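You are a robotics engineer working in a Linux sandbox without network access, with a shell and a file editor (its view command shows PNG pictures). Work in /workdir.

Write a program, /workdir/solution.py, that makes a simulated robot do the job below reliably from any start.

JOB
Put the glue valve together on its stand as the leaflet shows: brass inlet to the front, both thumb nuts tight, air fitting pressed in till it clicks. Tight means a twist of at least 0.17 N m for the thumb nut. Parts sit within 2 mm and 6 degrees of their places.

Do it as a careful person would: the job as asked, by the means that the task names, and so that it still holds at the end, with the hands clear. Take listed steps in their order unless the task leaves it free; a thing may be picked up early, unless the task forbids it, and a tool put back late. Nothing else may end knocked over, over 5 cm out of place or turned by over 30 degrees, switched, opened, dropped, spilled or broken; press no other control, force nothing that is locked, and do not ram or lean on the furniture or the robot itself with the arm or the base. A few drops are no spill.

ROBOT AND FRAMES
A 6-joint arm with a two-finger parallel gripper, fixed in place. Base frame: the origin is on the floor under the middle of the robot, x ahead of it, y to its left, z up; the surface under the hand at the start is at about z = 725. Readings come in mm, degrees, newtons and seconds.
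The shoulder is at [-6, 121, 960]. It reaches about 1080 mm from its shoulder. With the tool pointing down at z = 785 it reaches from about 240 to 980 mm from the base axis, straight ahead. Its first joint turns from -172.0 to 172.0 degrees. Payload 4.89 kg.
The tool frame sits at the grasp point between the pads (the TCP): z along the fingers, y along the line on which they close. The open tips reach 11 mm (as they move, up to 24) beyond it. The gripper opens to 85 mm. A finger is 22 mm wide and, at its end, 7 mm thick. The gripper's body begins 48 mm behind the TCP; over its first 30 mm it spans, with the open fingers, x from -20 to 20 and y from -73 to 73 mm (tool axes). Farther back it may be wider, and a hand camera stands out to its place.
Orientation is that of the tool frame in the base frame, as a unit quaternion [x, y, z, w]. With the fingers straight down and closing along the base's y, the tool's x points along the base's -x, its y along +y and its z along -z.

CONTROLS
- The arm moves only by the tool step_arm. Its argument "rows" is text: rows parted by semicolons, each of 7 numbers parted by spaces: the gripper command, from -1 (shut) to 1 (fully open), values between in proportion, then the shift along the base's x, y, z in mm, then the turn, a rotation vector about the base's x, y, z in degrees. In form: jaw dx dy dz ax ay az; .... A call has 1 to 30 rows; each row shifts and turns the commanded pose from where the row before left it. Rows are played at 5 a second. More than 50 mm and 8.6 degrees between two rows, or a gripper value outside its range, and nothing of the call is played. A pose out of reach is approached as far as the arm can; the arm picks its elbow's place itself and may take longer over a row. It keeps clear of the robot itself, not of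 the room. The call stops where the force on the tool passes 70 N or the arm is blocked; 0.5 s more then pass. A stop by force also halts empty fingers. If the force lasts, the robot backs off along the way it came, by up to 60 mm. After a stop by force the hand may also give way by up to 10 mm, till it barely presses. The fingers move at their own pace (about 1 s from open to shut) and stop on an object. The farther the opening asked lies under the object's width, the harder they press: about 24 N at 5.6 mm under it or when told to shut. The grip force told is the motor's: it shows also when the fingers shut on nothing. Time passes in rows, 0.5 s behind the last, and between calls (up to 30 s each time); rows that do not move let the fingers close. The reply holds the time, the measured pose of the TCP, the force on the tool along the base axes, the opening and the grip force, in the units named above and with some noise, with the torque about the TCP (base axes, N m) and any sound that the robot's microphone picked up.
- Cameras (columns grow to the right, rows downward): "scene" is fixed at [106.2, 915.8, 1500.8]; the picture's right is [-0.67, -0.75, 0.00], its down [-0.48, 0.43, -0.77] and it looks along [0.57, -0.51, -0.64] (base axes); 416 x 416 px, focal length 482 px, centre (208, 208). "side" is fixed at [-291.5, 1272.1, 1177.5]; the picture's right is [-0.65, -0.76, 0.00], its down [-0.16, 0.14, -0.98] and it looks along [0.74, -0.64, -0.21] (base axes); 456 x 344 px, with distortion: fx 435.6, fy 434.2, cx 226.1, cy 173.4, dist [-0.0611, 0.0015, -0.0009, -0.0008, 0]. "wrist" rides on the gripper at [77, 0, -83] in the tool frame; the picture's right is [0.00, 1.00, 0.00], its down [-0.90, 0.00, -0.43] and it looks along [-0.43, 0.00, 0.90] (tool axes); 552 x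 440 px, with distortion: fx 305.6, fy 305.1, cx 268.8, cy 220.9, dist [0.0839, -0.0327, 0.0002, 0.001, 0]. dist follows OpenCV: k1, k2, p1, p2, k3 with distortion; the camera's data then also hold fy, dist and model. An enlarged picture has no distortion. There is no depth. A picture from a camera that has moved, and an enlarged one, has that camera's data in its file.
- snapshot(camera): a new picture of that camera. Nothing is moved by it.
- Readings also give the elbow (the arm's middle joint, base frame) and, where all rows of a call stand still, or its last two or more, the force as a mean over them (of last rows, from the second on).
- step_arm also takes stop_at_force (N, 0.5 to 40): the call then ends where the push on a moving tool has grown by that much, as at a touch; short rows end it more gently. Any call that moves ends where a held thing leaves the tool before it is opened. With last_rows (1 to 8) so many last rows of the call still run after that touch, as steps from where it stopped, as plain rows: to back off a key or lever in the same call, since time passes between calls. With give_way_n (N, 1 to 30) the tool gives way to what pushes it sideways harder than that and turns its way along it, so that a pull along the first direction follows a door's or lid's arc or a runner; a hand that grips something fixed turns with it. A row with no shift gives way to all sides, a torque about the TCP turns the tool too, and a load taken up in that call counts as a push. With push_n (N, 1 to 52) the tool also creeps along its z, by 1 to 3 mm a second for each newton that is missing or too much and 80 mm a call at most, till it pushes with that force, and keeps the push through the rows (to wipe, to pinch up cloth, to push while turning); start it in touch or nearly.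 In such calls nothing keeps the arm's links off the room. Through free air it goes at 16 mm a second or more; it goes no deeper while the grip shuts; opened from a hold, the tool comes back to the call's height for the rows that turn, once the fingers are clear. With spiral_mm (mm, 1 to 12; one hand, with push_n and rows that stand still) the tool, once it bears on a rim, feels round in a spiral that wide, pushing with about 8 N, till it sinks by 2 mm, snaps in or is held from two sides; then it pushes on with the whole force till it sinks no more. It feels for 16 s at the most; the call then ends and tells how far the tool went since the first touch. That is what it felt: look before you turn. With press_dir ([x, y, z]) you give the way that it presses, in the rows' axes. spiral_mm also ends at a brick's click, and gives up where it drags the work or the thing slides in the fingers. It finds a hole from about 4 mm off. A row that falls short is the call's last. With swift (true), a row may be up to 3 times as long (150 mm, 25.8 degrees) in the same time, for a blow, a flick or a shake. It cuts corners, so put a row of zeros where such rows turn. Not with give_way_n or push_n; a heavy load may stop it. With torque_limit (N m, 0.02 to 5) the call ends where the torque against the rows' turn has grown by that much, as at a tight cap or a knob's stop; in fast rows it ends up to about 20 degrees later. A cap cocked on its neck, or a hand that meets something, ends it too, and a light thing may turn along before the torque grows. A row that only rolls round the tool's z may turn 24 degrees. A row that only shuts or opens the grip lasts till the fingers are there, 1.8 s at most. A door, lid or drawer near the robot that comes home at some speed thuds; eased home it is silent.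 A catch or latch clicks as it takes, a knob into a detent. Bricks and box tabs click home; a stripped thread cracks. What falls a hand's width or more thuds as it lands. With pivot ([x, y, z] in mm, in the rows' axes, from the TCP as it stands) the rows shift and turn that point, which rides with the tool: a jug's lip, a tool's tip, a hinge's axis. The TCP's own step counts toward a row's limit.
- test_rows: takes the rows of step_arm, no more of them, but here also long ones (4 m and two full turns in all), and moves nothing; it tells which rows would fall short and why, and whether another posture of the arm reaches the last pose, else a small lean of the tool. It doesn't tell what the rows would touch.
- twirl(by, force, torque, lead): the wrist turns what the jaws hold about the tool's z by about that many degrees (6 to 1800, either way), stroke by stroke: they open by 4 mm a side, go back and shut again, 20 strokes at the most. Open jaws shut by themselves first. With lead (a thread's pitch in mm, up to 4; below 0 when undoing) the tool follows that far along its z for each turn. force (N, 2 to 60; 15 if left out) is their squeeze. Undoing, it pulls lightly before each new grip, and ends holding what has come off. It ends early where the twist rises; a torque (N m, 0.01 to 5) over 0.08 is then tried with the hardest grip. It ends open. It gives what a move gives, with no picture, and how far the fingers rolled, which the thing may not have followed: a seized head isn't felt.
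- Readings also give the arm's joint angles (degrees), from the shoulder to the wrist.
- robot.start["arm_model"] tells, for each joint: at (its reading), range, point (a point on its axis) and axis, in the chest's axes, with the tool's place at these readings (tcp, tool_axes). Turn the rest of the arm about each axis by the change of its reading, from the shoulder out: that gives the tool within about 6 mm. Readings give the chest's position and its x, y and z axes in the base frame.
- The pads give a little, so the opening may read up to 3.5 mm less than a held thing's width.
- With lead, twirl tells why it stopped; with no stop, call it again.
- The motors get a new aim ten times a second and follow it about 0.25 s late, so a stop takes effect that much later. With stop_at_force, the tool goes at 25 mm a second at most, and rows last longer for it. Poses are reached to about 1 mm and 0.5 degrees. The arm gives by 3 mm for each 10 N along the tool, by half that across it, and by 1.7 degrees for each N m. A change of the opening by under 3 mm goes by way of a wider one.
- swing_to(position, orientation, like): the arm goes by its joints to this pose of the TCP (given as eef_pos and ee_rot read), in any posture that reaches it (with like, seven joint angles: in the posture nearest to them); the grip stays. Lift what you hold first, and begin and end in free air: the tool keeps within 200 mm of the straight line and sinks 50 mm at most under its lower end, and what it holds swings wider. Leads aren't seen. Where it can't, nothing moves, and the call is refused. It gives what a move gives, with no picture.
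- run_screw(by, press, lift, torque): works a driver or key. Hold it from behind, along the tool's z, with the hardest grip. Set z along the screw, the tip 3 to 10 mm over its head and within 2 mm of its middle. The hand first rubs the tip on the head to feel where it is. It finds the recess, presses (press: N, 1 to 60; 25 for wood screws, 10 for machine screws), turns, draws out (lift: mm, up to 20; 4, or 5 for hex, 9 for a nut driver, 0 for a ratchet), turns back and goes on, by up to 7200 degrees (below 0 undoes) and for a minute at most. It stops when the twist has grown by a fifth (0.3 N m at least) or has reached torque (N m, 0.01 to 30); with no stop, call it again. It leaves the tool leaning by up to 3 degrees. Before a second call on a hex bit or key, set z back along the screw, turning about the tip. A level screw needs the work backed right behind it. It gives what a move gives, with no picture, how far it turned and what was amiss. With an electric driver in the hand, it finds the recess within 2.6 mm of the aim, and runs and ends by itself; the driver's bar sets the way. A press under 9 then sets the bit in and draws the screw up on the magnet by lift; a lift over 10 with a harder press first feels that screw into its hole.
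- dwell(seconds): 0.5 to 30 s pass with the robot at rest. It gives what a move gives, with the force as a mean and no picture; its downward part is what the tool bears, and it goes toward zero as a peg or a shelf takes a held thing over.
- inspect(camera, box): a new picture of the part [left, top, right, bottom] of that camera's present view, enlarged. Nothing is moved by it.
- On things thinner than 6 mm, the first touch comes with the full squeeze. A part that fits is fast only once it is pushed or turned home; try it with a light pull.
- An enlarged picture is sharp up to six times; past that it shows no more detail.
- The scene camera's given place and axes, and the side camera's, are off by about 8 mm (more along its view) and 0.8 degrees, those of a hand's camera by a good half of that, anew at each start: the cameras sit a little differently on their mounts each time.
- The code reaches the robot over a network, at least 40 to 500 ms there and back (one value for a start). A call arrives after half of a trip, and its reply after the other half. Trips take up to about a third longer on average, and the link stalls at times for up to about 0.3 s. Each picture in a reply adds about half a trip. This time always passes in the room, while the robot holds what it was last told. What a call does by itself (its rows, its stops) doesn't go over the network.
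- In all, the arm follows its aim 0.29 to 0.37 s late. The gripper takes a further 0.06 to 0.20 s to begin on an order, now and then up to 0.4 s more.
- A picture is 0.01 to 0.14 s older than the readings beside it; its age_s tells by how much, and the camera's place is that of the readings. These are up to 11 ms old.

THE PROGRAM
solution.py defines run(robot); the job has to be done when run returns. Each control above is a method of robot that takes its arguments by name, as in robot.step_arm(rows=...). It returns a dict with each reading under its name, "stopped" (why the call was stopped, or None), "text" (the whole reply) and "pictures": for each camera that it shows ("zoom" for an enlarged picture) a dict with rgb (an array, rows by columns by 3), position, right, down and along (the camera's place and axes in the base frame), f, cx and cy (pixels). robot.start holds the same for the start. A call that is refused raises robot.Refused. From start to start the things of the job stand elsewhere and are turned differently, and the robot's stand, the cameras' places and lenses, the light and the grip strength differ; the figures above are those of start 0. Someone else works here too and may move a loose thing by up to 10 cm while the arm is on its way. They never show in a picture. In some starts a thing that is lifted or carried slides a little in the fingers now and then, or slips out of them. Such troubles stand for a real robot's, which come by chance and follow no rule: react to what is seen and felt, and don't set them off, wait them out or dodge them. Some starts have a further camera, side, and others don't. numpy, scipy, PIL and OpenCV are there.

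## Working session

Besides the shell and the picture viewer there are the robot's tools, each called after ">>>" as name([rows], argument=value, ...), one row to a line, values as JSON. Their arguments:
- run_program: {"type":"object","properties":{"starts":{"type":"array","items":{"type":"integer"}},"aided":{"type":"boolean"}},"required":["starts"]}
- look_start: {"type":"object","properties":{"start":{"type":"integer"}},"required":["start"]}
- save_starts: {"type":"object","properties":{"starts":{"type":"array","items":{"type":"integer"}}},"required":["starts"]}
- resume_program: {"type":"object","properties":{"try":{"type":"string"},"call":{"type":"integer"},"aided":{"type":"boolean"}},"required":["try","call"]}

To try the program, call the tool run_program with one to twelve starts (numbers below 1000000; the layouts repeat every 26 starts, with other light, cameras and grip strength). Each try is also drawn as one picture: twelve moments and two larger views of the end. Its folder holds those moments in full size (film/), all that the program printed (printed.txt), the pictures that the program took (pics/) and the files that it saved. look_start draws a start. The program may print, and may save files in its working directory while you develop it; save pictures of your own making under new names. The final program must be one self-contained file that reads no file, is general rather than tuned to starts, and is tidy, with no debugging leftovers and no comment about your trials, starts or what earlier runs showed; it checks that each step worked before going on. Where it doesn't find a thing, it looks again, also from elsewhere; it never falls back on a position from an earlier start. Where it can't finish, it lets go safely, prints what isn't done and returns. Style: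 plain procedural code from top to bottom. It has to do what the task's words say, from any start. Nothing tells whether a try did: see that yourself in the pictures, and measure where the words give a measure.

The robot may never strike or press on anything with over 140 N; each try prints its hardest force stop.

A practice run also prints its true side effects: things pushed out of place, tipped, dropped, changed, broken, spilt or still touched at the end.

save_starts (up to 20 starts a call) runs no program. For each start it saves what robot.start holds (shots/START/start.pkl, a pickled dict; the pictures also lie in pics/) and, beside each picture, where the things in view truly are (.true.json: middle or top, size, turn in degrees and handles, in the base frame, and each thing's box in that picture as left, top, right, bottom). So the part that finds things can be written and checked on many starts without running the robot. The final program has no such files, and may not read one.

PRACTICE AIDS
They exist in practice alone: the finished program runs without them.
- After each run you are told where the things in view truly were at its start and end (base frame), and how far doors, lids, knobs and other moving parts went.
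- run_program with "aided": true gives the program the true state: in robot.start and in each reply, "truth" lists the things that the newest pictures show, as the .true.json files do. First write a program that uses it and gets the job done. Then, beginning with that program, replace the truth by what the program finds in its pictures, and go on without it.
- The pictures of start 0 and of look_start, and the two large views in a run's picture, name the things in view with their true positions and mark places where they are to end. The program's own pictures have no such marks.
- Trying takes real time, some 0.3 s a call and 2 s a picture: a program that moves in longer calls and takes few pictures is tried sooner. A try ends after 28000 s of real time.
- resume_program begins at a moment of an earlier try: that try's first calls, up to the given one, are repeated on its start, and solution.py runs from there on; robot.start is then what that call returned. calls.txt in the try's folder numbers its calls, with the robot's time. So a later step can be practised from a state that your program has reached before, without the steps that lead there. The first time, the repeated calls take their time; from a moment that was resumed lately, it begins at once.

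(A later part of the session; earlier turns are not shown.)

>>> run_program(starts=[354959,888238,417969,597250,548305,418480,367064,880933,357035,742825,464865,749749])

```text
start 354959: the program ran to its end; ended at 1480 s after 541 calls; force stops 0; side effects: none; picture: runs/069_start354959/film.png
truly, at the start (base frame, mm): seat plate middle [547.0, 302.0, 730.0], turned -3.0 degrees; glue chamber middle [799.0, 751.0, 735.0], turned 173.0 degrees; gland plate middle [793.0, 584.0, 730.0], turned 53.0 degrees; air cylinder middle [829.0, 283.0, 736.0], turned 91.0 degrees; cylinder cover middle [592.0, 433.0, 730.0], turned -139.0 degrees; piston needle middle [821.0, 496.0, 734.0], turned 166.0 degrees; thumb nut middle [599.0, 662.0, 733.0], turned -3.0 degrees; thumb nut middle [663.0, 617.0, 733.0], turned -146.0 degrees; air fitting middle [760.0, 300.0, 774.0], turned 0.0 degrees
truly, at the end (base frame, mm): seat plate middle [721.0, 440.0, 766.0], turned 90.0 degrees; glue chamber middle [710.0, 440.0, 781.0], turned -90.0 degrees; gland plate middle [720.0, 439.0, 796.0], turned 90.0 degrees; air cylinder middle [719.0, 439.0, 812.0], turned 90.0 degrees; cylinder cover middle [721.0, 440.0, 828.0], turned -90.0 degrees; piston needle middle [720.0, 440.0, 791.0], turned -169.0 degrees; thumb nut middle [720.0, 414.0, 841.0], turned -51.0 degrees; thumb nut middle [720.0, 466.0, 841.0], turned 179.0 degrees; air fitting middle [721.0, 440.0, 842.0], turned 71.0 degrees; leaflet middle [993.0, 489.0, 858.0], turned -90.0 degrees
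Setback: the glue chamber left the fingers.
Setback: the glue chamber left the fingers.
Setback: the first thumb nut left the fingers.
The valve is put together.

start 888238: the program ran to its end; ended at 1302 s after 458 calls; force stops 0; side effects: none; picture: runs/069_start888238/film.png
truly, at the start (base frame, mm): seat plate middle [651.0, 517.0, 730.0], turned 46.0 degrees; glue chamber middle [816.0, 680.0, 735.0], turned 109.0 degrees; gland plate middle [744.0, 506.0, 730.0], turned 89.0 degrees; air cylinder middle [543.0, 177.0, 736.0], turned -99.0 degrees; cylinder cover middle [550.0, 462.0, 730.0], turned 153.0 degrees; piston needle middle [775.0, 354.0, 734.0], turned -109.0 degrees; thumb nut middle [638.0, 665.0, 733.0], turned -37.0 degrees; thumb nut middle [475.0, 475.0, 733.0], turned -33.0 degrees; air fitting middle [710.0, 250.0, 774.0], turned 0.0 degrees
truly, at the end (base frame, mm): seat plate middle [670.0, 391.0, 766.0], turned 90.0 degrees; glue chamber middle [661.0, 390.0, 781.0], turned -90.0 degrees; gland plate middle [670.0, 391.0, 796.0], turned 90.0 degrees; air cylinder middle [670.0, 390.0, 812.0], turned -90.0 degrees; cylinder cover middle [671.0, 390.0, 828.0], turned -90.0 degrees; piston needle middle [670.0, 390.0, 791.0], turned 170.0 degrees; thumb nut middle [670.0, 364.0, 841.0], turned -86.0 degrees; thumb nut middle [670.0, 416.0, 841.0], turned -76.0 degrees; air fitting middle [671.0, 390.0, 842.0], turned 86.0 degrees; leaflet middle [938.0, 393.0, 858.0], turned -89.0 degrees
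The valve is put together.

start 417969: the program ran to its end; ended at 1105 s after 460 calls; force stops 0; side effects: none; picture: runs/069_start417969/film.png
truly, at the start (base frame, mm): seat plate middle [825.0, 326.0, 730.0], turned -3.0 degrees; glue chamber middle [857.0, 660.0, 735.0], turned 141.0 degrees; gland plate middle [751.0, 562.0, 730.0], turned -32.0 degrees; air cylinder middle [568.0, 215.0, 736.0], turned 67.0 degrees; cylinder cover middle [562.0, 419.0, 730.0], turned -72.0 degrees; piston needle middle [671.0, 338.0, 740.0], turned 112.0 degrees; thumb nut middle [553.0, 625.0, 733.0], turned -11.0 degrees; thumb nut middle [675.0, 635.0, 733.0], turned -30.0 degrees; air fitting middle [760.0, 250.0, 774.0], turned 0.0 degrees
truly, at the end (base frame, mm): seat plate middle [720.0, 390.0, 766.0], turned 90.0 degrees; glue chamber middle [711.0, 390.0, 781.0], turned -90.0 degrees; gland plate middle [719.0, 390.0, 796.0], turned 90.0 degrees; air cylinder middle [720.0, 390.0, 812.0], turned 90.0 degrees; cylinder cover middle [720.0, 390.0, 828.0], turned -90.0 degrees; piston needle middle [720.0, 390.0, 791.0], turned 166.0 degrees; thumb nut middle [720.0, 364.0, 841.0], turned -60.0 degrees; thumb nut middle [720.0, 416.0, 841.0], turned -81.0 degrees; air fitting middle [720.0, 390.0, 842.0], turned 86.0 degrees; leaflet middle [989.0, 390.0, 858.0], turned -90.0 degrees
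The valve is put together.

start 597250: the program ran to its end; ended at 1092 s after 472 calls; force stops 0; side effects: none; picture: runs/069_start597250/film.png
truly, at the start (base frame, mm): seat plate middle [592.0, 549.0, 730.0], turned 119.0 degrees; glue chamber middle [751.0, 674.0, 735.0], turned 81.0 degrees; gland plate middle [727.0, 806.0, 730.0], turned 0.0 degrees; air cylinder middle [762.0, 110.0, 736.0], turned 170.0 degrees; cylinder cover middle [609.0, 431.0, 730.0], turned -44.0 degrees; piston needle middle [832.0, 251.0, 734.0], turned 45.0 degrees; thumb nut middle [625.0, 676.0, 733.0], turned 21.0 degrees; thumb nut middle [730.0, 543.0, 733.0], turned -36.0 degrees; air fitting middle [810.0, 300.0, 774.0], turned 0.0 degrees
truly, at the end (base frame, mm): seat plate middle [770.0, 440.0, 766.0], turned 90.0 degrees; glue chamber middle [761.0, 440.0, 781.0], turned -90.0 degrees; gland plate middle [770.0, 440.0, 796.0], turned 90.0 degrees; air cylinder middle [770.0, 440.0, 812.0], turned -90.0 degrees; cylinder cover middle [770.0, 440.0, 828.0], turned 90.0 degrees; piston needle middle [770.0, 440.0, 791.0], turned 169.0 degrees; thumb nut middle [770.0, 466.0, 841.0], turned -29.0 degrees; thumb nut middle [770.0, 414.0, 841.0], turned -116.0 degrees; air fitting middle [770.0, 440.0, 842.0], turned 81.0 degrees; leaflet middle [959.0, 566.0, 858.0], turned -80.0 degrees
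Setback: the glue chamber has moved.
The valve is put together.

start 548305: the program ran to its end; ended at 1263 s after 473 calls; force stops 0; side effects: none; picture: runs/069_start548305/film.png
truly, at the start (base frame, mm): seat plate middle [658.0, 322.0, 730.0], turned -85.0 degrees; glue chamber middle [918.0, 376.0, 735.0], turned 137.0 degrees; gland plate middle [666.0, 499.0, 730.0], turned 41.0 degrees; air cylinder middle [921.0, 186.0, 736.0], turned 50.0 degrees; cylinder cover middle [708.0, 155.0, 730.0], turned 167.0 degrees; piston needle middle [816.0, 468.0, 751.0], turned 158.0 degrees; thumb nut middle [893.0, 618.0, 733.0], turned 177.0 degrees; thumb nut middle [679.0, 580.0, 733.0], turned 122.0 degrees; air fitting middle [860.0, 250.0, 774.0], turned 0.0 degrees
truly, at the end (base frame, mm): seat plate middle [821.0, 391.0, 766.0], turned -90.0 degrees; glue chamber middle [811.0, 390.0, 781.0], turned -90.0 degrees; gland plate middle [820.0, 390.0, 796.0], turned 90.0 degrees; air cylinder middle [820.0, 391.0, 812.0], turned 90.0 degrees; cylinder cover middle [820.0, 391.0, 828.0], turned -90.0 degrees; piston needle middle [820.0, 391.0, 791.0], turned -121.0 degrees; thumb nut middle [820.0, 364.0, 841.0], turned 136.0 degrees; thumb nut middle [820.0, 416.0, 841.0], turned 69.0 degrees; air fitting middle [820.0, 391.0, 842.0], turned 78.0 degrees; leaflet middle [1091.0, 403.0, 858.0], turned -89.0 degrees
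Setback: the fingers did not close on the gland plate.
The valve is put together.

start 418480: the program ran to its end; ended at 1333 s after 492 calls; force stops 0; side effects: none; picture: runs/069_start418480/film.png
truly, at the start (base frame, mm): seat plate middle [829.0, 394.0, 730.0], turned -13.0 degrees; glue chamber middle [921.0, 537.0, 735.0], turned 57.0 degrees; gland plate middle [534.0, 430.0, 730.0], turned 72.0 degrees; air cylinder middle [666.0, -74.0, 736.0], turned -31.0 degrees; cylinder cover middle [655.0, 106.0, 730.0], turned 80.0 degrees; piston needle middle [793.0, 323.0, 734.0], turned -6.0 degrees; thumb nut middle [744.0, 530.0, 733.0], turned 36.0 degrees; thumb nut middle [821.0, 481.0, 733.0], turned 3.0 degrees; air fitting middle [860.0, 100.0, 774.0], turned 0.0 degrees
truly, at the end (base frame, mm): seat plate middle [821.0, 240.0, 766.0], turned 90.0 degrees; glue chamber middle [811.0, 240.0, 781.0], turned -90.0 degrees; gland plate middle [820.0, 241.0, 796.0], turned 90.0 degrees; air cylinder middle [820.0, 241.0, 812.0], turned 90.0 degrees; cylinder cover middle [820.0, 241.0, 828.0], turned 90.0 degrees; piston needle middle [820.0, 240.0, 791.0], turned -170.0 degrees; thumb nut middle [820.0, 214.0, 841.0], turned -23.0 degrees; thumb nut middle [820.0, 266.0, 841.0], turned -41.0 degrees; air fitting middle [820.0, 241.0, 842.0], turned -90.0 degrees; leaflet middle [1047.0, 186.0, 858.0], turned -78.0 degrees
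Setback: the fingers did not close on the gland plate.
The valve is put together.

start 367064: the program ran to its end; ended at 1213 s after 451 calls; force stops 0; side effects: none; picture: runs/069_start367064/film.png
truly, at the start (base frame, mm): seat plate middle [651.0, 214.0, 730.0], turned 82.0 degrees; glue chamber middle [924.0, 469.0, 735.0], turned -90.0 degrees; gland plate middle [779.0, 458.0, 730.0], turned 20.0 degrees; air cylinder middle [913.0, -34.0, 736.0], turned 94.0 degrees; cylinder cover middle [699.0, 19.0, 730.0], turned 163.0 degrees; piston needle middle [790.0, 223.0, 740.0], turned 167.0 degrees; thumb nut middle [698.0, 539.0, 733.0], turned 118.0 degrees; thumb nut middle [840.0, 383.0, 733.0], turned -138.0 degrees; air fitting middle [860.0, 100.0, 774.0], turned 0.0 degrees
truly, at the end (base frame, mm): seat plate middle [820.0, 240.0, 766.0], turned 90.0 degrees; glue chamber middle [811.0, 240.0, 781.0], turned -90.0 degrees; gland plate middle [820.0, 241.0, 796.0], turned 90.0 degrees; air cylinder middle [820.0, 240.0, 812.0], turned -90.0 degrees; cylinder cover middle [820.0, 240.0, 828.0], turned -90.0 degrees; piston needle middle [820.0, 241.0, 791.0], turned -145.0 degrees; thumb nut middle [820.0, 266.0, 841.0], turned 69.0 degrees; thumb nut middle [820.0, 214.0, 841.0], turned -176.0 degrees; air fitting middle [820.0, 240.0, 842.0], turned 90.0 degrees; leaflet middle [1069.0, 194.0, 858.0], turned -92.0 degrees
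The valve is put together.

start 880933: the program ran to its end; ended at 1159 s after 460 calls; force stops 0; side effects: none; picture: runs/069_start880933/film.png
truly, at the start (base frame, mm): seat plate middle [869.0, 263.0, 730.0], turned 166.0 degrees; glue chamber middle [543.0, 370.0, 735.0], turned 102.0 degrees; gland plate middle [795.0, 654.0, 730.0], turned 65.0 degrees; air cylinder middle [851.0, 56.0, 736.0], turned -44.0 degrees; cylinder cover middle [797.0, 413.0, 730.0], turned -106.0 degrees; piston needle middle [897.0, 367.0, 734.0], turned 71.0 degrees; thumb nut middle [609.0, 560.0, 733.0], turned -164.0 degrees; thumb nut middle [692.0, 484.0, 733.0], turned 156.0 degrees; air fitting middle [810.0, 150.0, 774.0], turned 0.0 degrees
truly, at the end (base frame, mm): seat plate middle [769.0, 289.0, 766.0], turned 90.0 degrees; glue chamber middle [760.0, 291.0, 781.0], turned -90.0 degrees; gland plate middle [769.0, 291.0, 796.0], turned 90.0 degrees; air cylinder middle [769.0, 290.0, 812.0], turned 90.0 degrees; cylinder cover middle [770.0, 289.0, 828.0], turned 90.0 degrees; piston needle middle [769.0, 290.0, 791.0], turned 145.0 degrees; thumb nut middle [770.0, 264.0, 841.0], turned 137.0 degrees; thumb nut middle [770.0, 316.0, 841.0], turned 119.0 degrees; air fitting middle [770.0, 289.0, 842.0], turned 86.0 degrees; leaflet middle [1041.0, 302.0, 858.0], turned -91.0 degrees
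The valve is put together.

start 357035: the program ran to its end; ended at 1193 s after 464 calls; force stops 0; side effects: none; picture: runs/069_start357035/film.png
truly, at the start (base frame, mm): seat plate middle [771.0, 408.0, 730.0], turned 168.0 degrees; glue chamber middle [725.0, 584.0, 735.0], turned 132.0 degrees; gland plate middle [516.0, 836.0, 730.0], turned 112.0 degrees; air cylinder middle [752.0, 224.0, 736.0], turned 23.0 degrees; cylinder cover middle [424.0, 353.0, 730.0], turned 86.0 degrees; piston needle middle [638.0, 214.0, 734.0], turned 128.0 degrees; thumb nut middle [553.0, 757.0, 733.0], turned 18.0 degrees; thumb nut middle [520.0, 571.0, 733.0], turned 47.0 degrees; air fitting middle [710.0, 300.0, 774.0], turned 0.0 degrees
truly, at the end (base frame, mm): seat plate middle [671.0, 441.0, 766.0], turned 90.0 degrees; glue chamber middle [661.0, 440.0, 781.0], turned -90.0 degrees; gland plate middle [671.0, 441.0, 796.0], turned 90.0 degrees; air cylinder middle [670.0, 440.0, 812.0], turned 90.0 degrees; cylinder cover middle [671.0, 441.0, 828.0], turned 90.0 degrees; piston needle middle [671.0, 440.0, 791.0], turned 169.0 degrees; thumb nut middle [670.0, 414.0, 841.0], turned -30.0 degrees; thumb nut middle [670.0, 466.0, 841.0], turned 2.0 degrees; air fitting middle [671.0, 441.0, 842.0], turned 71.0 degrees; leaflet middle [933.0, 395.0, 858.0], turned -88.0 degrees
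The valve is put together.

start 742825: the program ran to its end; ended at 1068 s after 439 calls; force stops 0; side effects: none; picture: runs/069_start742825/film.png
truly, at the start (base frame, mm): seat plate middle [766.0, 567.0, 730.0], turned -140.0 degrees; glue chamber middle [464.0, 695.0, 735.0], turned -141.0 degrees; gland plate middle [631.0, 530.0, 730.0], turned -59.0 degrees; air cylinder middle [742.0, 179.0, 736.0], turned -20.0 degrees; cylinder cover middle [580.0, 397.0, 730.0], turned -1.0 degrees; piston needle middle [502.0, 167.0, 734.0], turned -157.0 degrees; thumb nut middle [587.0, 757.0, 733.0], turned -84.0 degrees; thumb nut middle [729.0, 664.0, 733.0], turned 44.0 degrees; air fitting middle [760.0, 300.0, 774.0], turned 0.0 degrees
truly, at the end (base frame, mm): seat plate middle [720.0, 440.0, 766.0], turned -90.0 degrees; glue chamber middle [710.0, 440.0, 781.0], turned -90.0 degrees; gland plate middle [720.0, 439.0, 796.0], turned -90.0 degrees; air cylinder middle [720.0, 439.0, 812.0], turned 90.0 degrees; cylinder cover middle [719.0, 439.0, 828.0], turned 90.0 degrees; piston needle middle [720.0, 439.0, 791.0], turned -168.0 degrees; thumb nut middle [720.0, 414.0, 841.0], turned -160.0 degrees; thumb nut middle [720.0, 466.0, 841.0], turned 11.0 degrees; air fitting middle [719.0, 439.0, 842.0], turned 71.0 degrees; leaflet middle [989.0, 440.0, 858.0], turned -90.0 degrees
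The valve is put together.

start 464865: the program ran to its end; ended at 1181 s after 508 calls; force stops 0; side effects: none; picture: runs/069_start464865/film.png
truly, at the start (base frame, mm): seat plate middle [603.0, 407.0, 730.0], turned 139.0 degrees; glue chamber middle [579.0, 732.0, 735.0], turned -88.0 degrees; gland plate middle [844.0, 385.0, 730.0], turned 97.0 degrees; air cylinder middle [657.0, 272.0, 736.0], turned -43.0 degrees; cylinder cover middle [777.0, 145.0, 730.0], turned -34.0 degrees; piston needle middle [859.0, 21.0, 734.0], turned -35.0 degrees; thumb nut middle [826.0, 531.0, 733.0], turned -12.0 degrees; thumb nut middle [788.0, 472.0, 733.0], turned -17.0 degrees; air fitting middle [810.0, 250.0, 774.0], turned 0.0 degrees
truly, at the end (base frame, mm): seat plate middle [770.0, 390.0, 766.0], turned -90.0 degrees; glue chamber middle [761.0, 391.0, 781.0], turned -90.0 degrees; gland plate middle [770.0, 390.0, 796.0], turned 90.0 degrees; air cylinder middle [770.0, 389.0, 812.0], turned 90.0 degrees; cylinder cover middle [770.0, 390.0, 828.0], turned 90.0 degrees; piston needle middle [770.0, 390.0, 791.0], turned 179.0 degrees; thumb nut middle [770.0, 364.0, 841.0], turned -63.0 degrees; thumb nut middle [770.0, 416.0, 841.0], turned 26.0 degrees; air fitting middle [770.0, 390.0, 842.0], turned 86.0 degrees; leaflet middle [1032.0, 381.0, 858.0], turned -89.0 degrees
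Setback: the glue chamber left the fingers.
Setback: the second thumb nut left the fingers.
The valve is put together.

start 749749: the program ran to its end; ended at 1443 s after 554 calls; force stops 0; side effects: none; picture: runs/069_start749749/film.png
truly, at the start (base frame, mm): seat plate middle [638.0, 264.0, 730.0], turned -24.0 degrees; glue chamber middle [914.0, 429.0, 735.0], turned 117.0 degrees; gland plate middle [653.0, 386.0, 730.0], turned 141.0 degrees; air cylinder middle [873.0, 42.0, 736.0], turned -63.0 degrees; cylinder cover middle [521.0, 235.0, 730.0], turned 150.0 degrees; piston needle middle [948.0, 322.0, 735.0], turned 178.0 degrees; thumb nut middle [663.0, 611.0, 733.0], turned -29.0 degrees; thumb nut middle [725.0, 447.0, 733.0], turned 110.0 degrees; air fitting middle [860.0, 200.0, 774.0], turned 0.0 degrees
truly, at the end (base frame, mm): seat plate middle [820.0, 341.0, 766.0], turned 90.0 degrees; glue chamber middle [811.0, 340.0, 781.0], turned -90.0 degrees; gland plate middle [820.0, 341.0, 796.0], turned -90.0 degrees; air cylinder middle [819.0, 340.0, 812.0], turned 90.0 degrees; cylinder cover middle [820.0, 340.0, 828.0], turned -90.0 degrees; piston needle middle [820.0, 340.0, 791.0], turned 11.0 degrees; thumb nut middle [820.0, 314.0, 841.0], turned -87.0 degrees; thumb nut middle [820.0, 366.0, 841.0], turned 61.0 degrees; air fitting middle [820.0, 340.0, 842.0], turned 90.0 degrees; leaflet middle [1082.0, 321.0, 858.0], turned -88.0 degrees
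Setback: the glue chamber left the fingers.
Setback: the piston needle left the fingers.
Setback: the piston needle left the fingers.
Setback: the air cylinder left the fingers.
Setback: the air cylinder left the fingers.
Setback: the first thumb nut left the fingers.
The valve is put together.
```

>>> run_program(starts=[919707,411598,147518,583019,306251,552810,793441,504064,675122,509166,874964,351768])

```text
start 919707: the program ran to its end; ended at 1034 s after 437 calls; force stops 0; side effects: none; picture: runs/070_start919707/film.png
truly, at the start (base frame, mm): seat plate middle [554.0, 184.0, 730.0], turned 162.0 degrees; glue chamber middle [714.0, 561.0, 735.0], turned 165.0 degrees; gland plate middle [613.0, 407.0, 730.0], turned -92.0 degrees; air cylinder middle [509.0, -32.0, 736.0], turned 105.0 degrees; cylinder cover middle [773.0, 160.0, 730.0], turned 82.0 degrees; piston needle middle [631.0, -13.0, 734.0], turned 70.0 degrees; thumb nut middle [622.0, 585.0, 733.0], turned 11.0 degrees; thumb nut middle [539.0, 512.0, 733.0], turned 14.0 degrees; air fitting middle [710.0, 150.0, 774.0], turned 0.0 degrees
truly, at the end (base frame, mm): seat plate middle [670.0, 290.0, 766.0], turned -90.0 degrees; glue chamber middle [661.0, 290.0, 781.0], turned -90.0 degrees; gland plate middle [670.0, 290.0, 796.0], turned -90.0 degrees; air cylinder middle [670.0, 290.0, 812.0], turned -90.0 degrees; cylinder cover middle [670.0, 290.0, 828.0], turned 90.0 degrees; piston needle middle [670.0, 290.0, 791.0], turned -179.0 degrees; thumb nut middle [670.0, 264.0, 841.0], turned -43.0 degrees; thumb nut middle [670.0, 316.0, 841.0], turned -48.0 degrees; air fitting middle [670.0, 290.0, 842.0], turned 101.0 degrees; leaflet middle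 [914.0, 320.0, 858.0], turned -89.0 degrees
Setback: the air cylinder left the fingers.
The valve is put together.

start 411598: the program ran to its end; ended at 1197 s after 423 calls; force stops 0; side effects: none; picture: runs/070_start411598/film.png
truly, at the start (base frame, mm): seat plate middle [796.0, 389.0, 730.0], turned 80.0 degrees; glue chamber middle [466.0, 431.0, 735.0], turned -99.0 degrees; gland plate middle [747.0, 553.0, 730.0], turned -47.0 degrees; air cylinder middle [757.0, 285.0, 736.0], turned -71.0 degrees; cylinder cover middle [429.0, 159.0, 730.0], turned -132.0 degrees; piston needle middle [552.0, 337.0, 734.0], turned -20.0 degrees; thumb nut middle [671.0, 614.0, 733.0], turned 7.0 degrees; thumb nut middle [591.0, 487.0, 733.0], turned -25.0 degrees; air fitting middle [710.0, 200.0, 774.0], turned 0.0 degrees
truly, at the end (base frame, mm): seat plate middle [670.0, 340.0, 766.0], turned 90.0 degrees; glue chamber middle [661.0, 341.0, 781.0], turned -90.0 degrees; gland plate middle [671.0, 340.0, 796.0], turned 90.0 degrees; air cylinder middle [670.0, 340.0, 812.0], turned 90.0 degrees; cylinder cover middle [670.0, 340.0, 828.0], turned -90.0 degrees; piston needle middle [670.0, 340.0, 791.0], turned -178.0 degrees; thumb nut middle [670.0, 366.0, 841.0], turned -46.0 degrees; thumb nut middle [670.0, 314.0, 841.0], turned -73.0 degrees; air fitting middle [670.0, 340.0, 842.0], turned 90.0 degrees; leaflet middle [945.0, 309.0, 858.0], turned -90.0 degrees
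Setback: the fingers did not close on the seat plate.
The valve is put together.

start 147518: the program ran to its end; ended at 1112 s after 468 calls; force stops 0; side effects: none; picture: runs/070_start147518/film.png
truly, at the start (base frame, mm): seat plate middle [526.0, 450.0, 730.0], turned 49.0 degrees; glue chamber middle [716.0, 613.0, 735.0], turned -74.0 degrees; gland plate middle [723.0, 361.0, 730.0], turned 72.0 degrees; air cylinder middle [717.0, 7.0, 736.0], turned -33.0 degrees; cylinder cover middle [595.0, 244.0, 730.0], turned -84.0 degrees; piston needle middle [513.0, 252.0, 734.0], turned -123.0 degrees; thumb nut middle [699.0, 514.0, 733.0], turned -64.0 degrees; thumb nut middle [678.0, 432.0, 733.0], turned 1.0 degrees; air fitting middle [760.0, 100.0, 774.0], turned 0.0 degrees
truly, at the end (base frame, mm): seat plate middle [720.0, 241.0, 766.0], turned 90.0 degrees; glue chamber middle [711.0, 240.0, 781.0], turned -90.0 degrees; gland plate middle [719.0, 241.0, 796.0], turned -90.0 degrees; air cylinder middle [720.0, 240.0, 812.0], turned 90.0 degrees; cylinder cover middle [720.0, 240.0, 828.0], turned 90.0 degrees; piston needle middle [720.0, 240.0, 791.0], turned -179.0 degrees; thumb nut middle [720.0, 266.0, 841.0], turned -113.0 degrees; thumb nut middle [720.0, 214.0, 841.0], turned -58.0 degrees; air fitting middle [720.0, 240.0, 842.0], turned 90.0 degrees; leaflet middle [975.0, 289.0, 858.0], turned -87.0 degrees
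Setback: the cylinder cover left the fingers.
Setback: the second thumb nut left the fingers.
The valve is put together.

start 583019: the program ran to its end; ended at 1105 s after 426 calls; force stops 0; side effects: none; picture: runs/070_start583019/film.png
truly, at the start (base frame, mm): seat plate middle [537.0, 658.0, 730.0], turned 42.0 degrees; glue chamber middle [656.0, 429.0, 735.0], turned 81.0 degrees; gland plate middle [789.0, 406.0, 730.0], turned -50.0 degrees; air cylinder middle [818.0, 49.0, 736.0], turned 135.0 degrees; cylinder cover middle [543.0, 423.0, 730.0], turned -93.0 degrees; piston needle middle [579.0, 203.0, 734.0], turned -172.0 degrees; thumb nut middle [736.0, 551.0, 733.0], turned 40.0 degrees; thumb nut middle [529.0, 549.0, 733.0], turned 18.0 degrees; air fitting middle [760.0, 200.0, 774.0], turned 0.0 degrees
truly, at the end (base frame, mm): seat plate middle [720.0, 340.0, 766.0], turned 90.0 degrees; glue chamber middle [710.0, 341.0, 781.0], turned -90.0 degrees; gland plate middle [720.0, 341.0, 796.0], turned 90.0 degrees; air cylinder middle [721.0, 341.0, 812.0], turned -90.0 degrees; cylinder cover middle [720.0, 340.0, 828.0], turned -90.0 degrees; piston needle middle [720.0, 341.0, 791.0], turned -179.0 degrees; thumb nut middle [720.0, 314.0, 841.0], turned -14.0 degrees; thumb nut middle [720.0, 366.0, 841.0], turned -36.0 degrees; air fitting middle [720.0, 340.0, 842.0], turned 90.0 degrees; leaflet middle [960.0, 477.0, 858.0], turned -90.0 degrees
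The valve is put together.

start 306251: the program ran to its end; ended at 1508 s after 564 calls; force stops 0; side effects: none; picture: runs/070_start306251/film.png
truly, at the start (base frame, mm): seat plate middle [646.0, 341.0, 730.0], turned 150.0 degrees; glue chamber middle [784.0, 666.0, 735.0], turned 26.0 degrees; gland plate middle [564.0, 673.0, 730.0], turned 131.0 degrees; air cylinder middle [846.0, 322.0, 736.0], turned -93.0 degrees; cylinder cover middle [728.0, 80.0, 730.0], turned 142.0 degrees; piston needle middle [727.0, 159.0, 734.0], turned 115.0 degrees; thumb nut middle [796.0, 584.0, 733.0], turned -21.0 degrees; thumb nut middle [571.0, 496.0, 733.0], turned -36.0 degrees; air fitting middle [810.0, 250.0, 774.0], turned 0.0 degrees
truly, at the end (base frame, mm): seat plate middle [771.0, 391.0, 766.0], turned -90.0 degrees; glue chamber middle [762.0, 391.0, 781.0], turned -90.0 degrees; gland plate middle [771.0, 391.0, 796.0], turned 90.0 degrees; air cylinder middle [769.0, 389.0, 812.0], turned -90.0 degrees; cylinder cover middle [770.0, 389.0, 828.0], turned -90.0 degrees; piston needle middle [770.0, 390.0, 791.0], turned -78.0 degrees; thumb nut middle [770.0, 364.0, 841.0], turned -93.0 degrees; thumb nut middle [770.0, 416.0, 841.0], turned -85.0 degrees; air fitting middle [770.0, 389.0, 842.0], turned 78.0 degrees; leaflet middle [1000.0, 436.0, 858.0], turned -87.0 degrees
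Setback: the piston needle left the fingers.
Setback: the cylinder cover left the fingers.
Setback: the second thumb nut left the fingers.
The valve is put together.

start 552810: the program ran to its end; ended at 1073 s after 441 calls; force stops 0; side effects: none; picture: runs/070_start552810/film.png
truly, at the start (base frame, mm): seat plate middle [678.0, 690.0, 730.0], turned -19.0 degrees; glue chamber middle [792.0, 403.0, 735.0], turned -48.0 degrees; gland plate middle [727.0, 182.0, 730.0], turned 41.0 degrees; air cylinder middle [995.0, 19.0, 736.0], turned 176.0 degrees; cylinder cover middle [751.0, 63.0, 730.0], turned -22.0 degrees; piston needle middle [883.0, 60.0, 734.0], turned -31.0 degrees; thumb nut middle [622.0, 507.0, 733.0], turned 7.0 degrees; thumb nut middle [755.0, 520.0, 733.0], turned -140.0 degrees; air fitting middle [860.0, 150.0, 774.0], turned 0.0 degrees
truly, at the end (base frame, mm): seat plate middle [820.0, 290.0, 766.0], turned 90.0 degrees; glue chamber middle [811.0, 291.0, 781.0], turned -90.0 degrees; gland plate middle [819.0, 290.0, 796.0], turned 90.0 degrees; air cylinder middle [820.0, 290.0, 812.0], turned -90.0 degrees; cylinder cover middle [820.0, 289.0, 828.0], turned 90.0 degrees; piston needle middle [820.0, 290.0, 791.0], turned -179.0 degrees; thumb nut middle [820.0, 316.0, 841.0], turned -31.0 degrees; thumb nut middle [820.0, 264.0, 841.0], turned -173.0 degrees; air fitting middle [820.0, 289.0, 842.0], turned 90.0 degrees; leaflet middle [1059.0, 390.0, 858.0], turned -94.0 degrees
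Setback: the glue chamber has moved.
The valve is put together.

start 793441: the program ran to its end; ended at 1333 s after 572 calls; force stops 0; side effects: none; picture: runs/070_start793441/film.png
truly, at the start (base frame, mm): seat plate middle [552.0, 189.0, 730.0], turned -56.0 degrees; glue chamber middle [741.0, 624.0, 735.0], turned 113.0 degrees; gland plate middle [627.0, 366.0, 730.0], turned 177.0 degrees; air cylinder middle [777.0, 2.0, 736.0], turned -112.0 degrees; cylinder cover middle [952.0, 19.0, 730.0], turned -177.0 degrees; piston needle middle [881.0, 194.0, 734.0], turned 33.0 degrees; thumb nut middle [737.0, 521.0, 733.0], turned -33.0 degrees; thumb nut middle [772.0, 335.0, 733.0], turned 77.0 degrees; air fitting middle [810.0, 100.0, 774.0], turned 0.0 degrees
truly, at the end (base frame, mm): seat plate middle [770.0, 241.0, 766.0], turned 90.0 degrees; glue chamber middle [761.0, 240.0, 781.0], turned -90.0 degrees; gland plate middle [769.0, 241.0, 796.0], turned -90.0 degrees; air cylinder middle [770.0, 240.0, 812.0], turned -89.0 degrees; cylinder cover middle [771.0, 239.0, 828.0], turned -90.0 degrees; piston needle middle [770.0, 240.0, 791.0], turned 55.0 degrees; thumb nut middle [770.0, 266.0, 841.0], turned -86.0 degrees; thumb nut middle [770.0, 214.0, 841.0], turned -85.0 degrees; air fitting middle [771.0, 239.0, 842.0], turned 90.0 degrees; leaflet middle [1020.0, 283.0, 858.0], turned -91.0 degrees
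Setback: the gland plate left the fingers.
Setback: the gland plate left the fingers.
Setback: the piston needle left the fingers.
The valve is put together.

start 504064: the program ran to its end; ended at 1237 s after 430 calls; force stops 0; side effects: none; picture: runs/070_start504064/film.png
truly, at the start (base frame, mm): seat plate middle [596.0, 493.0, 730.0], turned -20.0 degrees; glue chamber middle [766.0, 381.0, 735.0], turned -150.0 degrees; gland plate middle [645.0, 765.0, 730.0], turned -30.0 degrees; air cylinder middle [552.0, 297.0, 736.0], turned -68.0 degrees; cylinder cover middle [505.0, 167.0, 730.0], turned 67.0 degrees; piston needle middle [590.0, 123.0, 734.0], turned 30.0 degrees; thumb nut middle [592.0, 660.0, 733.0], turned -4.0 degrees; thumb nut middle [527.0, 581.0, 733.0], turned -135.0 degrees; air fitting middle [710.0, 250.0, 774.0], turned 0.0 degrees
truly, at the end (base frame, mm): seat plate middle [670.0, 390.0, 766.0], turned 90.0 degrees; glue chamber middle [661.0, 390.0, 781.0], turned -90.0 degrees; gland plate middle [670.0, 391.0, 796.0], turned 90.0 degrees; air cylinder middle [670.0, 390.0, 812.0], turned 90.0 degrees; cylinder cover middle [670.0, 391.0, 828.0], turned 90.0 degrees; piston needle middle [670.0, 390.0, 791.0], turned 170.0 degrees; thumb nut middle [670.0, 364.0, 841.0], turned -58.0 degrees; thumb nut middle [670.0, 416.0, 841.0], turned -177.0 degrees; air fitting middle [670.0, 391.0, 842.0], turned 75.0 degrees; leaflet middle [941.0, 449.0, 858.0], turned -91.0 degrees
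The valve is put together.

start 675122: the program ran to its end; ended at 1039 s after 470 calls; force stops 0; side effects: none; picture: runs/070_start675122/film.png
truly, at the start (base frame, mm): seat plate middle [627.0, 711.0, 730.0], turned -49.0 degrees; glue chamber middle [505.0, 423.0, 735.0], turned -94.0 degrees; gland plate middle [707.0, 526.0, 730.0], turned 178.0 degrees; air cylinder middle [632.0, 110.0, 736.0], turned 151.0 degrees; cylinder cover middle [537.0, 300.0, 730.0], turned -52.0 degrees; piston needle middle [615.0, 361.0, 734.0], turned -163.0 degrees; thumb nut middle [660.0, 599.0, 733.0], turned 6.0 degrees; thumb nut middle [483.0, 553.0, 733.0], turned -119.0 degrees; air fitting middle [710.0, 200.0, 774.0], turned 0.0 degrees
truly, at the end (base frame, mm): seat plate middle [669.0, 341.0, 766.0], turned -90.0 degrees; glue chamber middle [661.0, 340.0, 781.0], turned -90.0 degrees; gland plate middle [669.0, 340.0, 796.0], turned -90.0 degrees; air cylinder middle [669.0, 340.0, 812.0], turned -90.0 degrees; cylinder cover middle [670.0, 339.0, 828.0], turned 90.0 degrees; piston needle middle [669.0, 340.0, 791.0], turned -169.0 degrees; thumb nut middle [670.0, 314.0, 841.0], turned -49.0 degrees; thumb nut middle [670.0, 366.0, 841.0], turned -169.0 degrees; air fitting middle [670.0, 339.0, 842.0], turned 90.0 degrees; leaflet middle [901.0, 403.0, 858.0], turned -80.0 degrees
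Setback: the seat plate left the fingers.
Setback: the air cylinder has moved.
The valve is put together.

start 509166: the program ran to its end; ended at 1087 s after 438 calls; force stops 0; side effects: none; picture: runs/070_start509166/film.png
truly, at the start (base frame, mm): seat plate middle [596.0, 313.0, 730.0], turned 30.0 degrees; glue chamber middle [581.0, 547.0, 735.0], turned -88.0 degrees; gland plate middle [620.0, 402.0, 730.0], turned 173.0 degrees; air cylinder middle [756.0, 107.0, 736.0], turned -30.0 degrees; cylinder cover middle [481.0, 137.0, 730.0], turned 165.0 degrees; piston needle middle [934.0, 68.0, 734.0], turned 168.0 degrees; thumb nut middle [657.0, 642.0, 733.0], turned 95.0 degrees; thumb nut middle [509.0, 436.0, 733.0], turned 12.0 degrees; air fitting middle [760.0, 200.0, 774.0], turned 0.0 degrees
truly, at the end (base frame, mm): seat plate middle [720.0, 340.0, 766.0], turned 90.0 degrees; glue chamber middle [711.0, 340.0, 781.0], turned -90.0 degrees; gland plate middle [720.0, 340.0, 796.0], turned -90.0 degrees; air cylinder middle [720.0, 340.0, 812.0], turned 89.0 degrees; cylinder cover middle [720.0, 339.0, 828.0], turned -90.0 degrees; piston needle middle [720.0, 340.0, 791.0], turned 167.0 degrees; thumb nut middle [720.0, 314.0, 841.0], turned 46.0 degrees; thumb nut middle [720.0, 366.0, 841.0], turned -37.0 degrees; air fitting middle [720.0, 339.0, 842.0], turned 86.0 degrees; leaflet middle [919.0, 387.0, 858.0], turned -84.0 degrees
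The valve is put together.

start 874964: the program ran to its end; ended at 1511 s after 661 calls; force stops 0; side effects: none; picture: runs/070_start874964/film.png
truly, at the start (base frame, mm): seat plate middle [653.0, 313.0, 730.0], turned -61.0 degrees; glue chamber middle [739.0, 488.0, 735.0], turned -2.0 degrees; gland plate middle [752.0, 626.0, 730.0], turned -178.0 degrees; air cylinder middle [862.0, 285.0, 736.0], turned -59.0 degrees; cylinder cover middle [619.0, 192.0, 730.0], turned 172.0 degrees; piston needle middle [824.0, 126.0, 734.0], turned 32.0 degrees; thumb nut middle [587.0, 634.0, 733.0], turned 92.0 degrees; thumb nut middle [669.0, 577.0, 733.0], turned 49.0 degrees; air fitting middle [810.0, 200.0, 774.0], turned 0.0 degrees
truly, at the end (base frame, mm): seat plate middle [770.0, 340.0, 766.0], turned 90.0 degrees; glue chamber middle [761.0, 339.0, 781.0], turned -90.0 degrees; gland plate middle [771.0, 341.0, 796.0], turned -90.0 degrees; air cylinder middle [770.0, 340.0, 812.0], turned 90.0 degrees; cylinder cover middle [770.0, 339.0, 828.0], turned -90.0 degrees; piston needle middle [770.0, 340.0, 791.0], turned 179.0 degrees; thumb nut middle [770.0, 314.0, 841.0], turned 38.0 degrees; thumb nut middle [770.0, 366.0, 841.0], turned 2.0 degrees; air fitting middle [770.0, 339.0, 842.0], turned 168.0 degrees; leaflet middle [1042.0, 296.0, 858.0], turned -89.0 degrees
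Setback: the cylinder cover left the fingers.
Setback: the air fitting left the fingers.
Setback: the air fitting has moved.
Setback: the air fitting left the fingers.
Setback: the air fitting left the fingers.
The valve is put together.

start 351768: the program ran to its end; ended at 1097 s after 471 calls; force stops 0; side effects: none; picture: runs/070_start351768/film.png
truly, at the start (base frame, mm): seat plate middle [523.0, 482.0, 730.0], turned -138.0 degrees; glue chamber middle [749.0, 576.0, 735.0], turned -113.0 degrees; gland plate middle [671.0, 559.0, 730.0], turned -94.0 degrees; air cylinder middle [441.0, 356.0, 736.0], turned -8.0 degrees; cylinder cover middle [781.0, 272.0, 730.0], turned -29.0 degrees; piston needle middle [781.0, 142.0, 734.0], turned -72.0 degrees; thumb nut middle [592.0, 633.0, 733.0], turned -38.0 degrees; thumb nut middle [541.0, 590.0, 733.0], turned -33.0 degrees; air fitting middle [710.0, 200.0, 774.0], turned 0.0 degrees
truly, at the end (base frame, mm): seat plate middle [671.0, 341.0, 766.0], turned -90.0 degrees; glue chamber middle [660.0, 341.0, 781.0], turned -90.0 degrees; gland plate middle [670.0, 341.0, 796.0], turned -90.0 degrees; air cylinder middle [670.0, 340.0, 812.0], turned 90.0 degrees; cylinder cover middle [670.0, 339.0, 828.0], turned -90.0 degrees; piston needle middle [670.0, 340.0, 791.0], turned 169.0 degrees; thumb nut middle [670.0, 314.0, 841.0], turned -102.0 degrees; thumb nut middle [670.0, 366.0, 841.0], turned -92.0 degrees; air fitting middle [670.0, 339.0, 842.0], turned 86.0 degrees; leaflet middle [940.0, 327.0, 858.0], turned -91.0 degrees
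Setback: the seat plate left the fingers.
The valve is put together.
```

>>> run_program(starts=[251409,818730])

```text
start 251409: the program ran to its end; ended at 1244 s after 517 calls; force stops 0; side effects: none; picture: runs/071_start251409/film.png
truly, at the start (base frame, mm): seat plate middle [774.0, 441.0, 730.0], turned 102.0 degrees; glue chamber middle [567.0, 344.0, 735.0], turned -129.0 degrees; gland plate middle [657.0, 690.0, 730.0], turned 106.0 degrees; air cylinder middle [619.0, 220.0, 736.0], turned -178.0 degrees; cylinder cover middle [801.0, 279.0, 730.0], turned -77.0 degrees; piston needle middle [615.0, 141.0, 734.0], turned 170.0 degrees; thumb nut middle [587.0, 484.0, 733.0], turned -28.0 degrees; thumb nut middle [655.0, 474.0, 733.0], turned 75.0 degrees; air fitting middle [760.0, 150.0, 774.0], turned 0.0 degrees
truly, at the end (base frame, mm): seat plate middle [720.0, 290.0, 766.0], turned -90.0 degrees; glue chamber middle [711.0, 290.0, 781.0], turned -90.0 degrees; gland plate middle [720.0, 291.0, 796.0], turned 90.0 degrees; air cylinder middle [720.0, 290.0, 812.0], turned -90.0 degrees; cylinder cover middle [720.0, 290.0, 828.0], turned -90.0 degrees; piston needle middle [720.0, 290.0, 791.0], turned 168.0 degrees; thumb nut middle [720.0, 316.0, 841.0], turned -81.0 degrees; thumb nut middle [720.0, 264.0, 841.0], turned 34.0 degrees; air fitting middle [720.0, 290.0, 842.0], turned 82.0 degrees; leaflet middle [973.0, 354.0, 858.0], turned -93.0 degrees
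Setback: the seat plate left the fingers.
Setback: the second thumb nut left the fingers.
Setback: the second thumb nut left the fingers.
The valve is put together.

start 818730: the program ran to its end; ended at 1177 s after 445 calls; force stops 0; side effects: none; picture: runs/071_start818730/film.png
truly, at the start (base frame, mm): seat plate middle [526.0, 325.0, 730.0], turned -27.0 degrees; glue chamber middle [660.0, 419.0, 735.0], turned -115.0 degrees; gland plate middle [717.0, 593.0, 730.0], turned 123.0 degrees; air cylinder middle [572.0, 142.0, 736.0], turned -114.0 degrees; cylinder cover middle [651.0, 1.0, 730.0], turned -114.0 degrees; piston needle middle [729.0, 51.0, 734.0], turned -63.0 degrees; thumb nut middle [577.0, 622.0, 733.0], turned 7.0 degrees; thumb nut middle [576.0, 460.0, 733.0], turned 47.0 degrees; air fitting middle [710.0, 150.0, 774.0], turned 0.0 degrees
truly, at the end (base frame, mm): seat plate middle [670.0, 289.0, 766.0], turned 90.0 degrees; glue chamber middle [662.0, 290.0, 781.0], turned -90.0 degrees; gland plate middle [671.0, 290.0, 796.0], turned 90.0 degrees; air cylinder middle [670.0, 289.0, 812.0], turned -90.0 degrees; cylinder cover middle [670.0, 289.0, 828.0], turned -91.0 degrees; piston needle middle [670.0, 289.0, 791.0], turned -179.0 degrees; thumb nut middle [670.0, 316.0, 841.0], turned -55.0 degrees; thumb nut middle [670.0, 264.0, 841.0], turned -3.0 degrees; air fitting middle [670.0, 289.0, 842.0], turned 85.0 degrees; leaflet middle [924.0, 329.0, 858.0], turned -92.0 degrees
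The valve is put together.
```

View /workdir/runs/069_start749749/film.png

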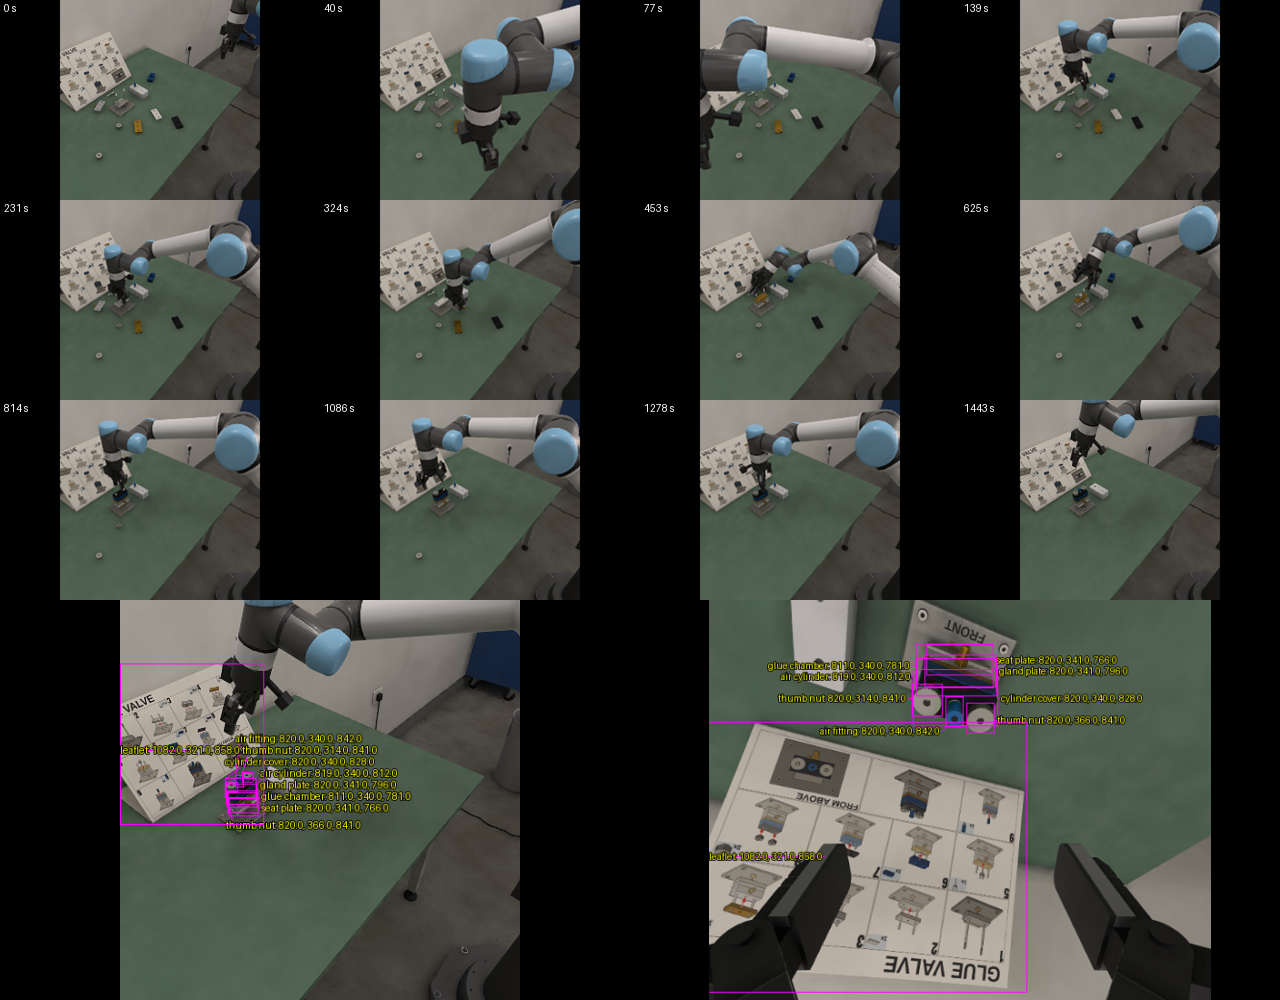

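```bash
cd /workdir && cmp solution.py bak/solution_069.py && echo same; R="runs/069_* runs/070_* runs/071_*"; ls -d $R | wc -l
for p in "left the fingers" "has moved" "did not close" "put together" "Not done"; do n=0; k=0; for d in $R; do c=$(grep -c "$p" $d/printed.txt); n=$((n+c)); [ $c -gt 0 ] && k=$((k+1)); done; echo "$p: $n in $k tries"; done
for d in $R; do cat $d/printed.txt; done | grep Setback | grep -v "left the fingers\|has moved\|did not close"; grep -n "#" solution.py | cut -c1-130
```

```text
same
26
left the fingers: 29 in 11 tries
has moved: 4 in 4 tries
did not close: 3 in 3 tries
put together: 26 in 26 tries
Not done: 0 in 0 tries
27:arm = SimpleNamespace()     # the robot, its last readings and what it holds
28:camera = SimpleNamespace()  # the hand camera's lens, mount and colours
29:bench = SimpleNamespace()   # the bench's height and where the things on it were last seen
32:# ---------------------------------------------------------------- poses
87:# ---------------------------------------------------------------- shapes
168:# A part's origin is under its middle as it sits in the valve. The stand's is on the bench,
169:# midway between its rods. The front is toward -x.
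213:# The order of work, and each part's place on the stand.
245:# ---------------------------------------------------------------- pictures
313:# ---------------------------------------------------------------- fitting shapes to pictures
315:GLIMPSE = 70  # so few points of a shape's edges tell little
468:# Freedoms and reaches for refine, and the least area of its colour that each thing shows.
506:# ---------------------------------------------------------------- the arm's reach and bulk
606:# ---------------------------------------------------------------- moving
737:# ---------------------------------------------------------------- looking
833:    if name in PINS and lean(pose[:3, 2]) < 15:  # its point may stand in a hole
984:            if name in NUTS and name in bench.fallen:  # it looks much the same upside down
1094:# ---------------------------------------------------------------- gripping
1339:    miss[1, 3] = 0  # the fingers centre what they close on
1456:# ---------------------------------------------------------------- assembling
```

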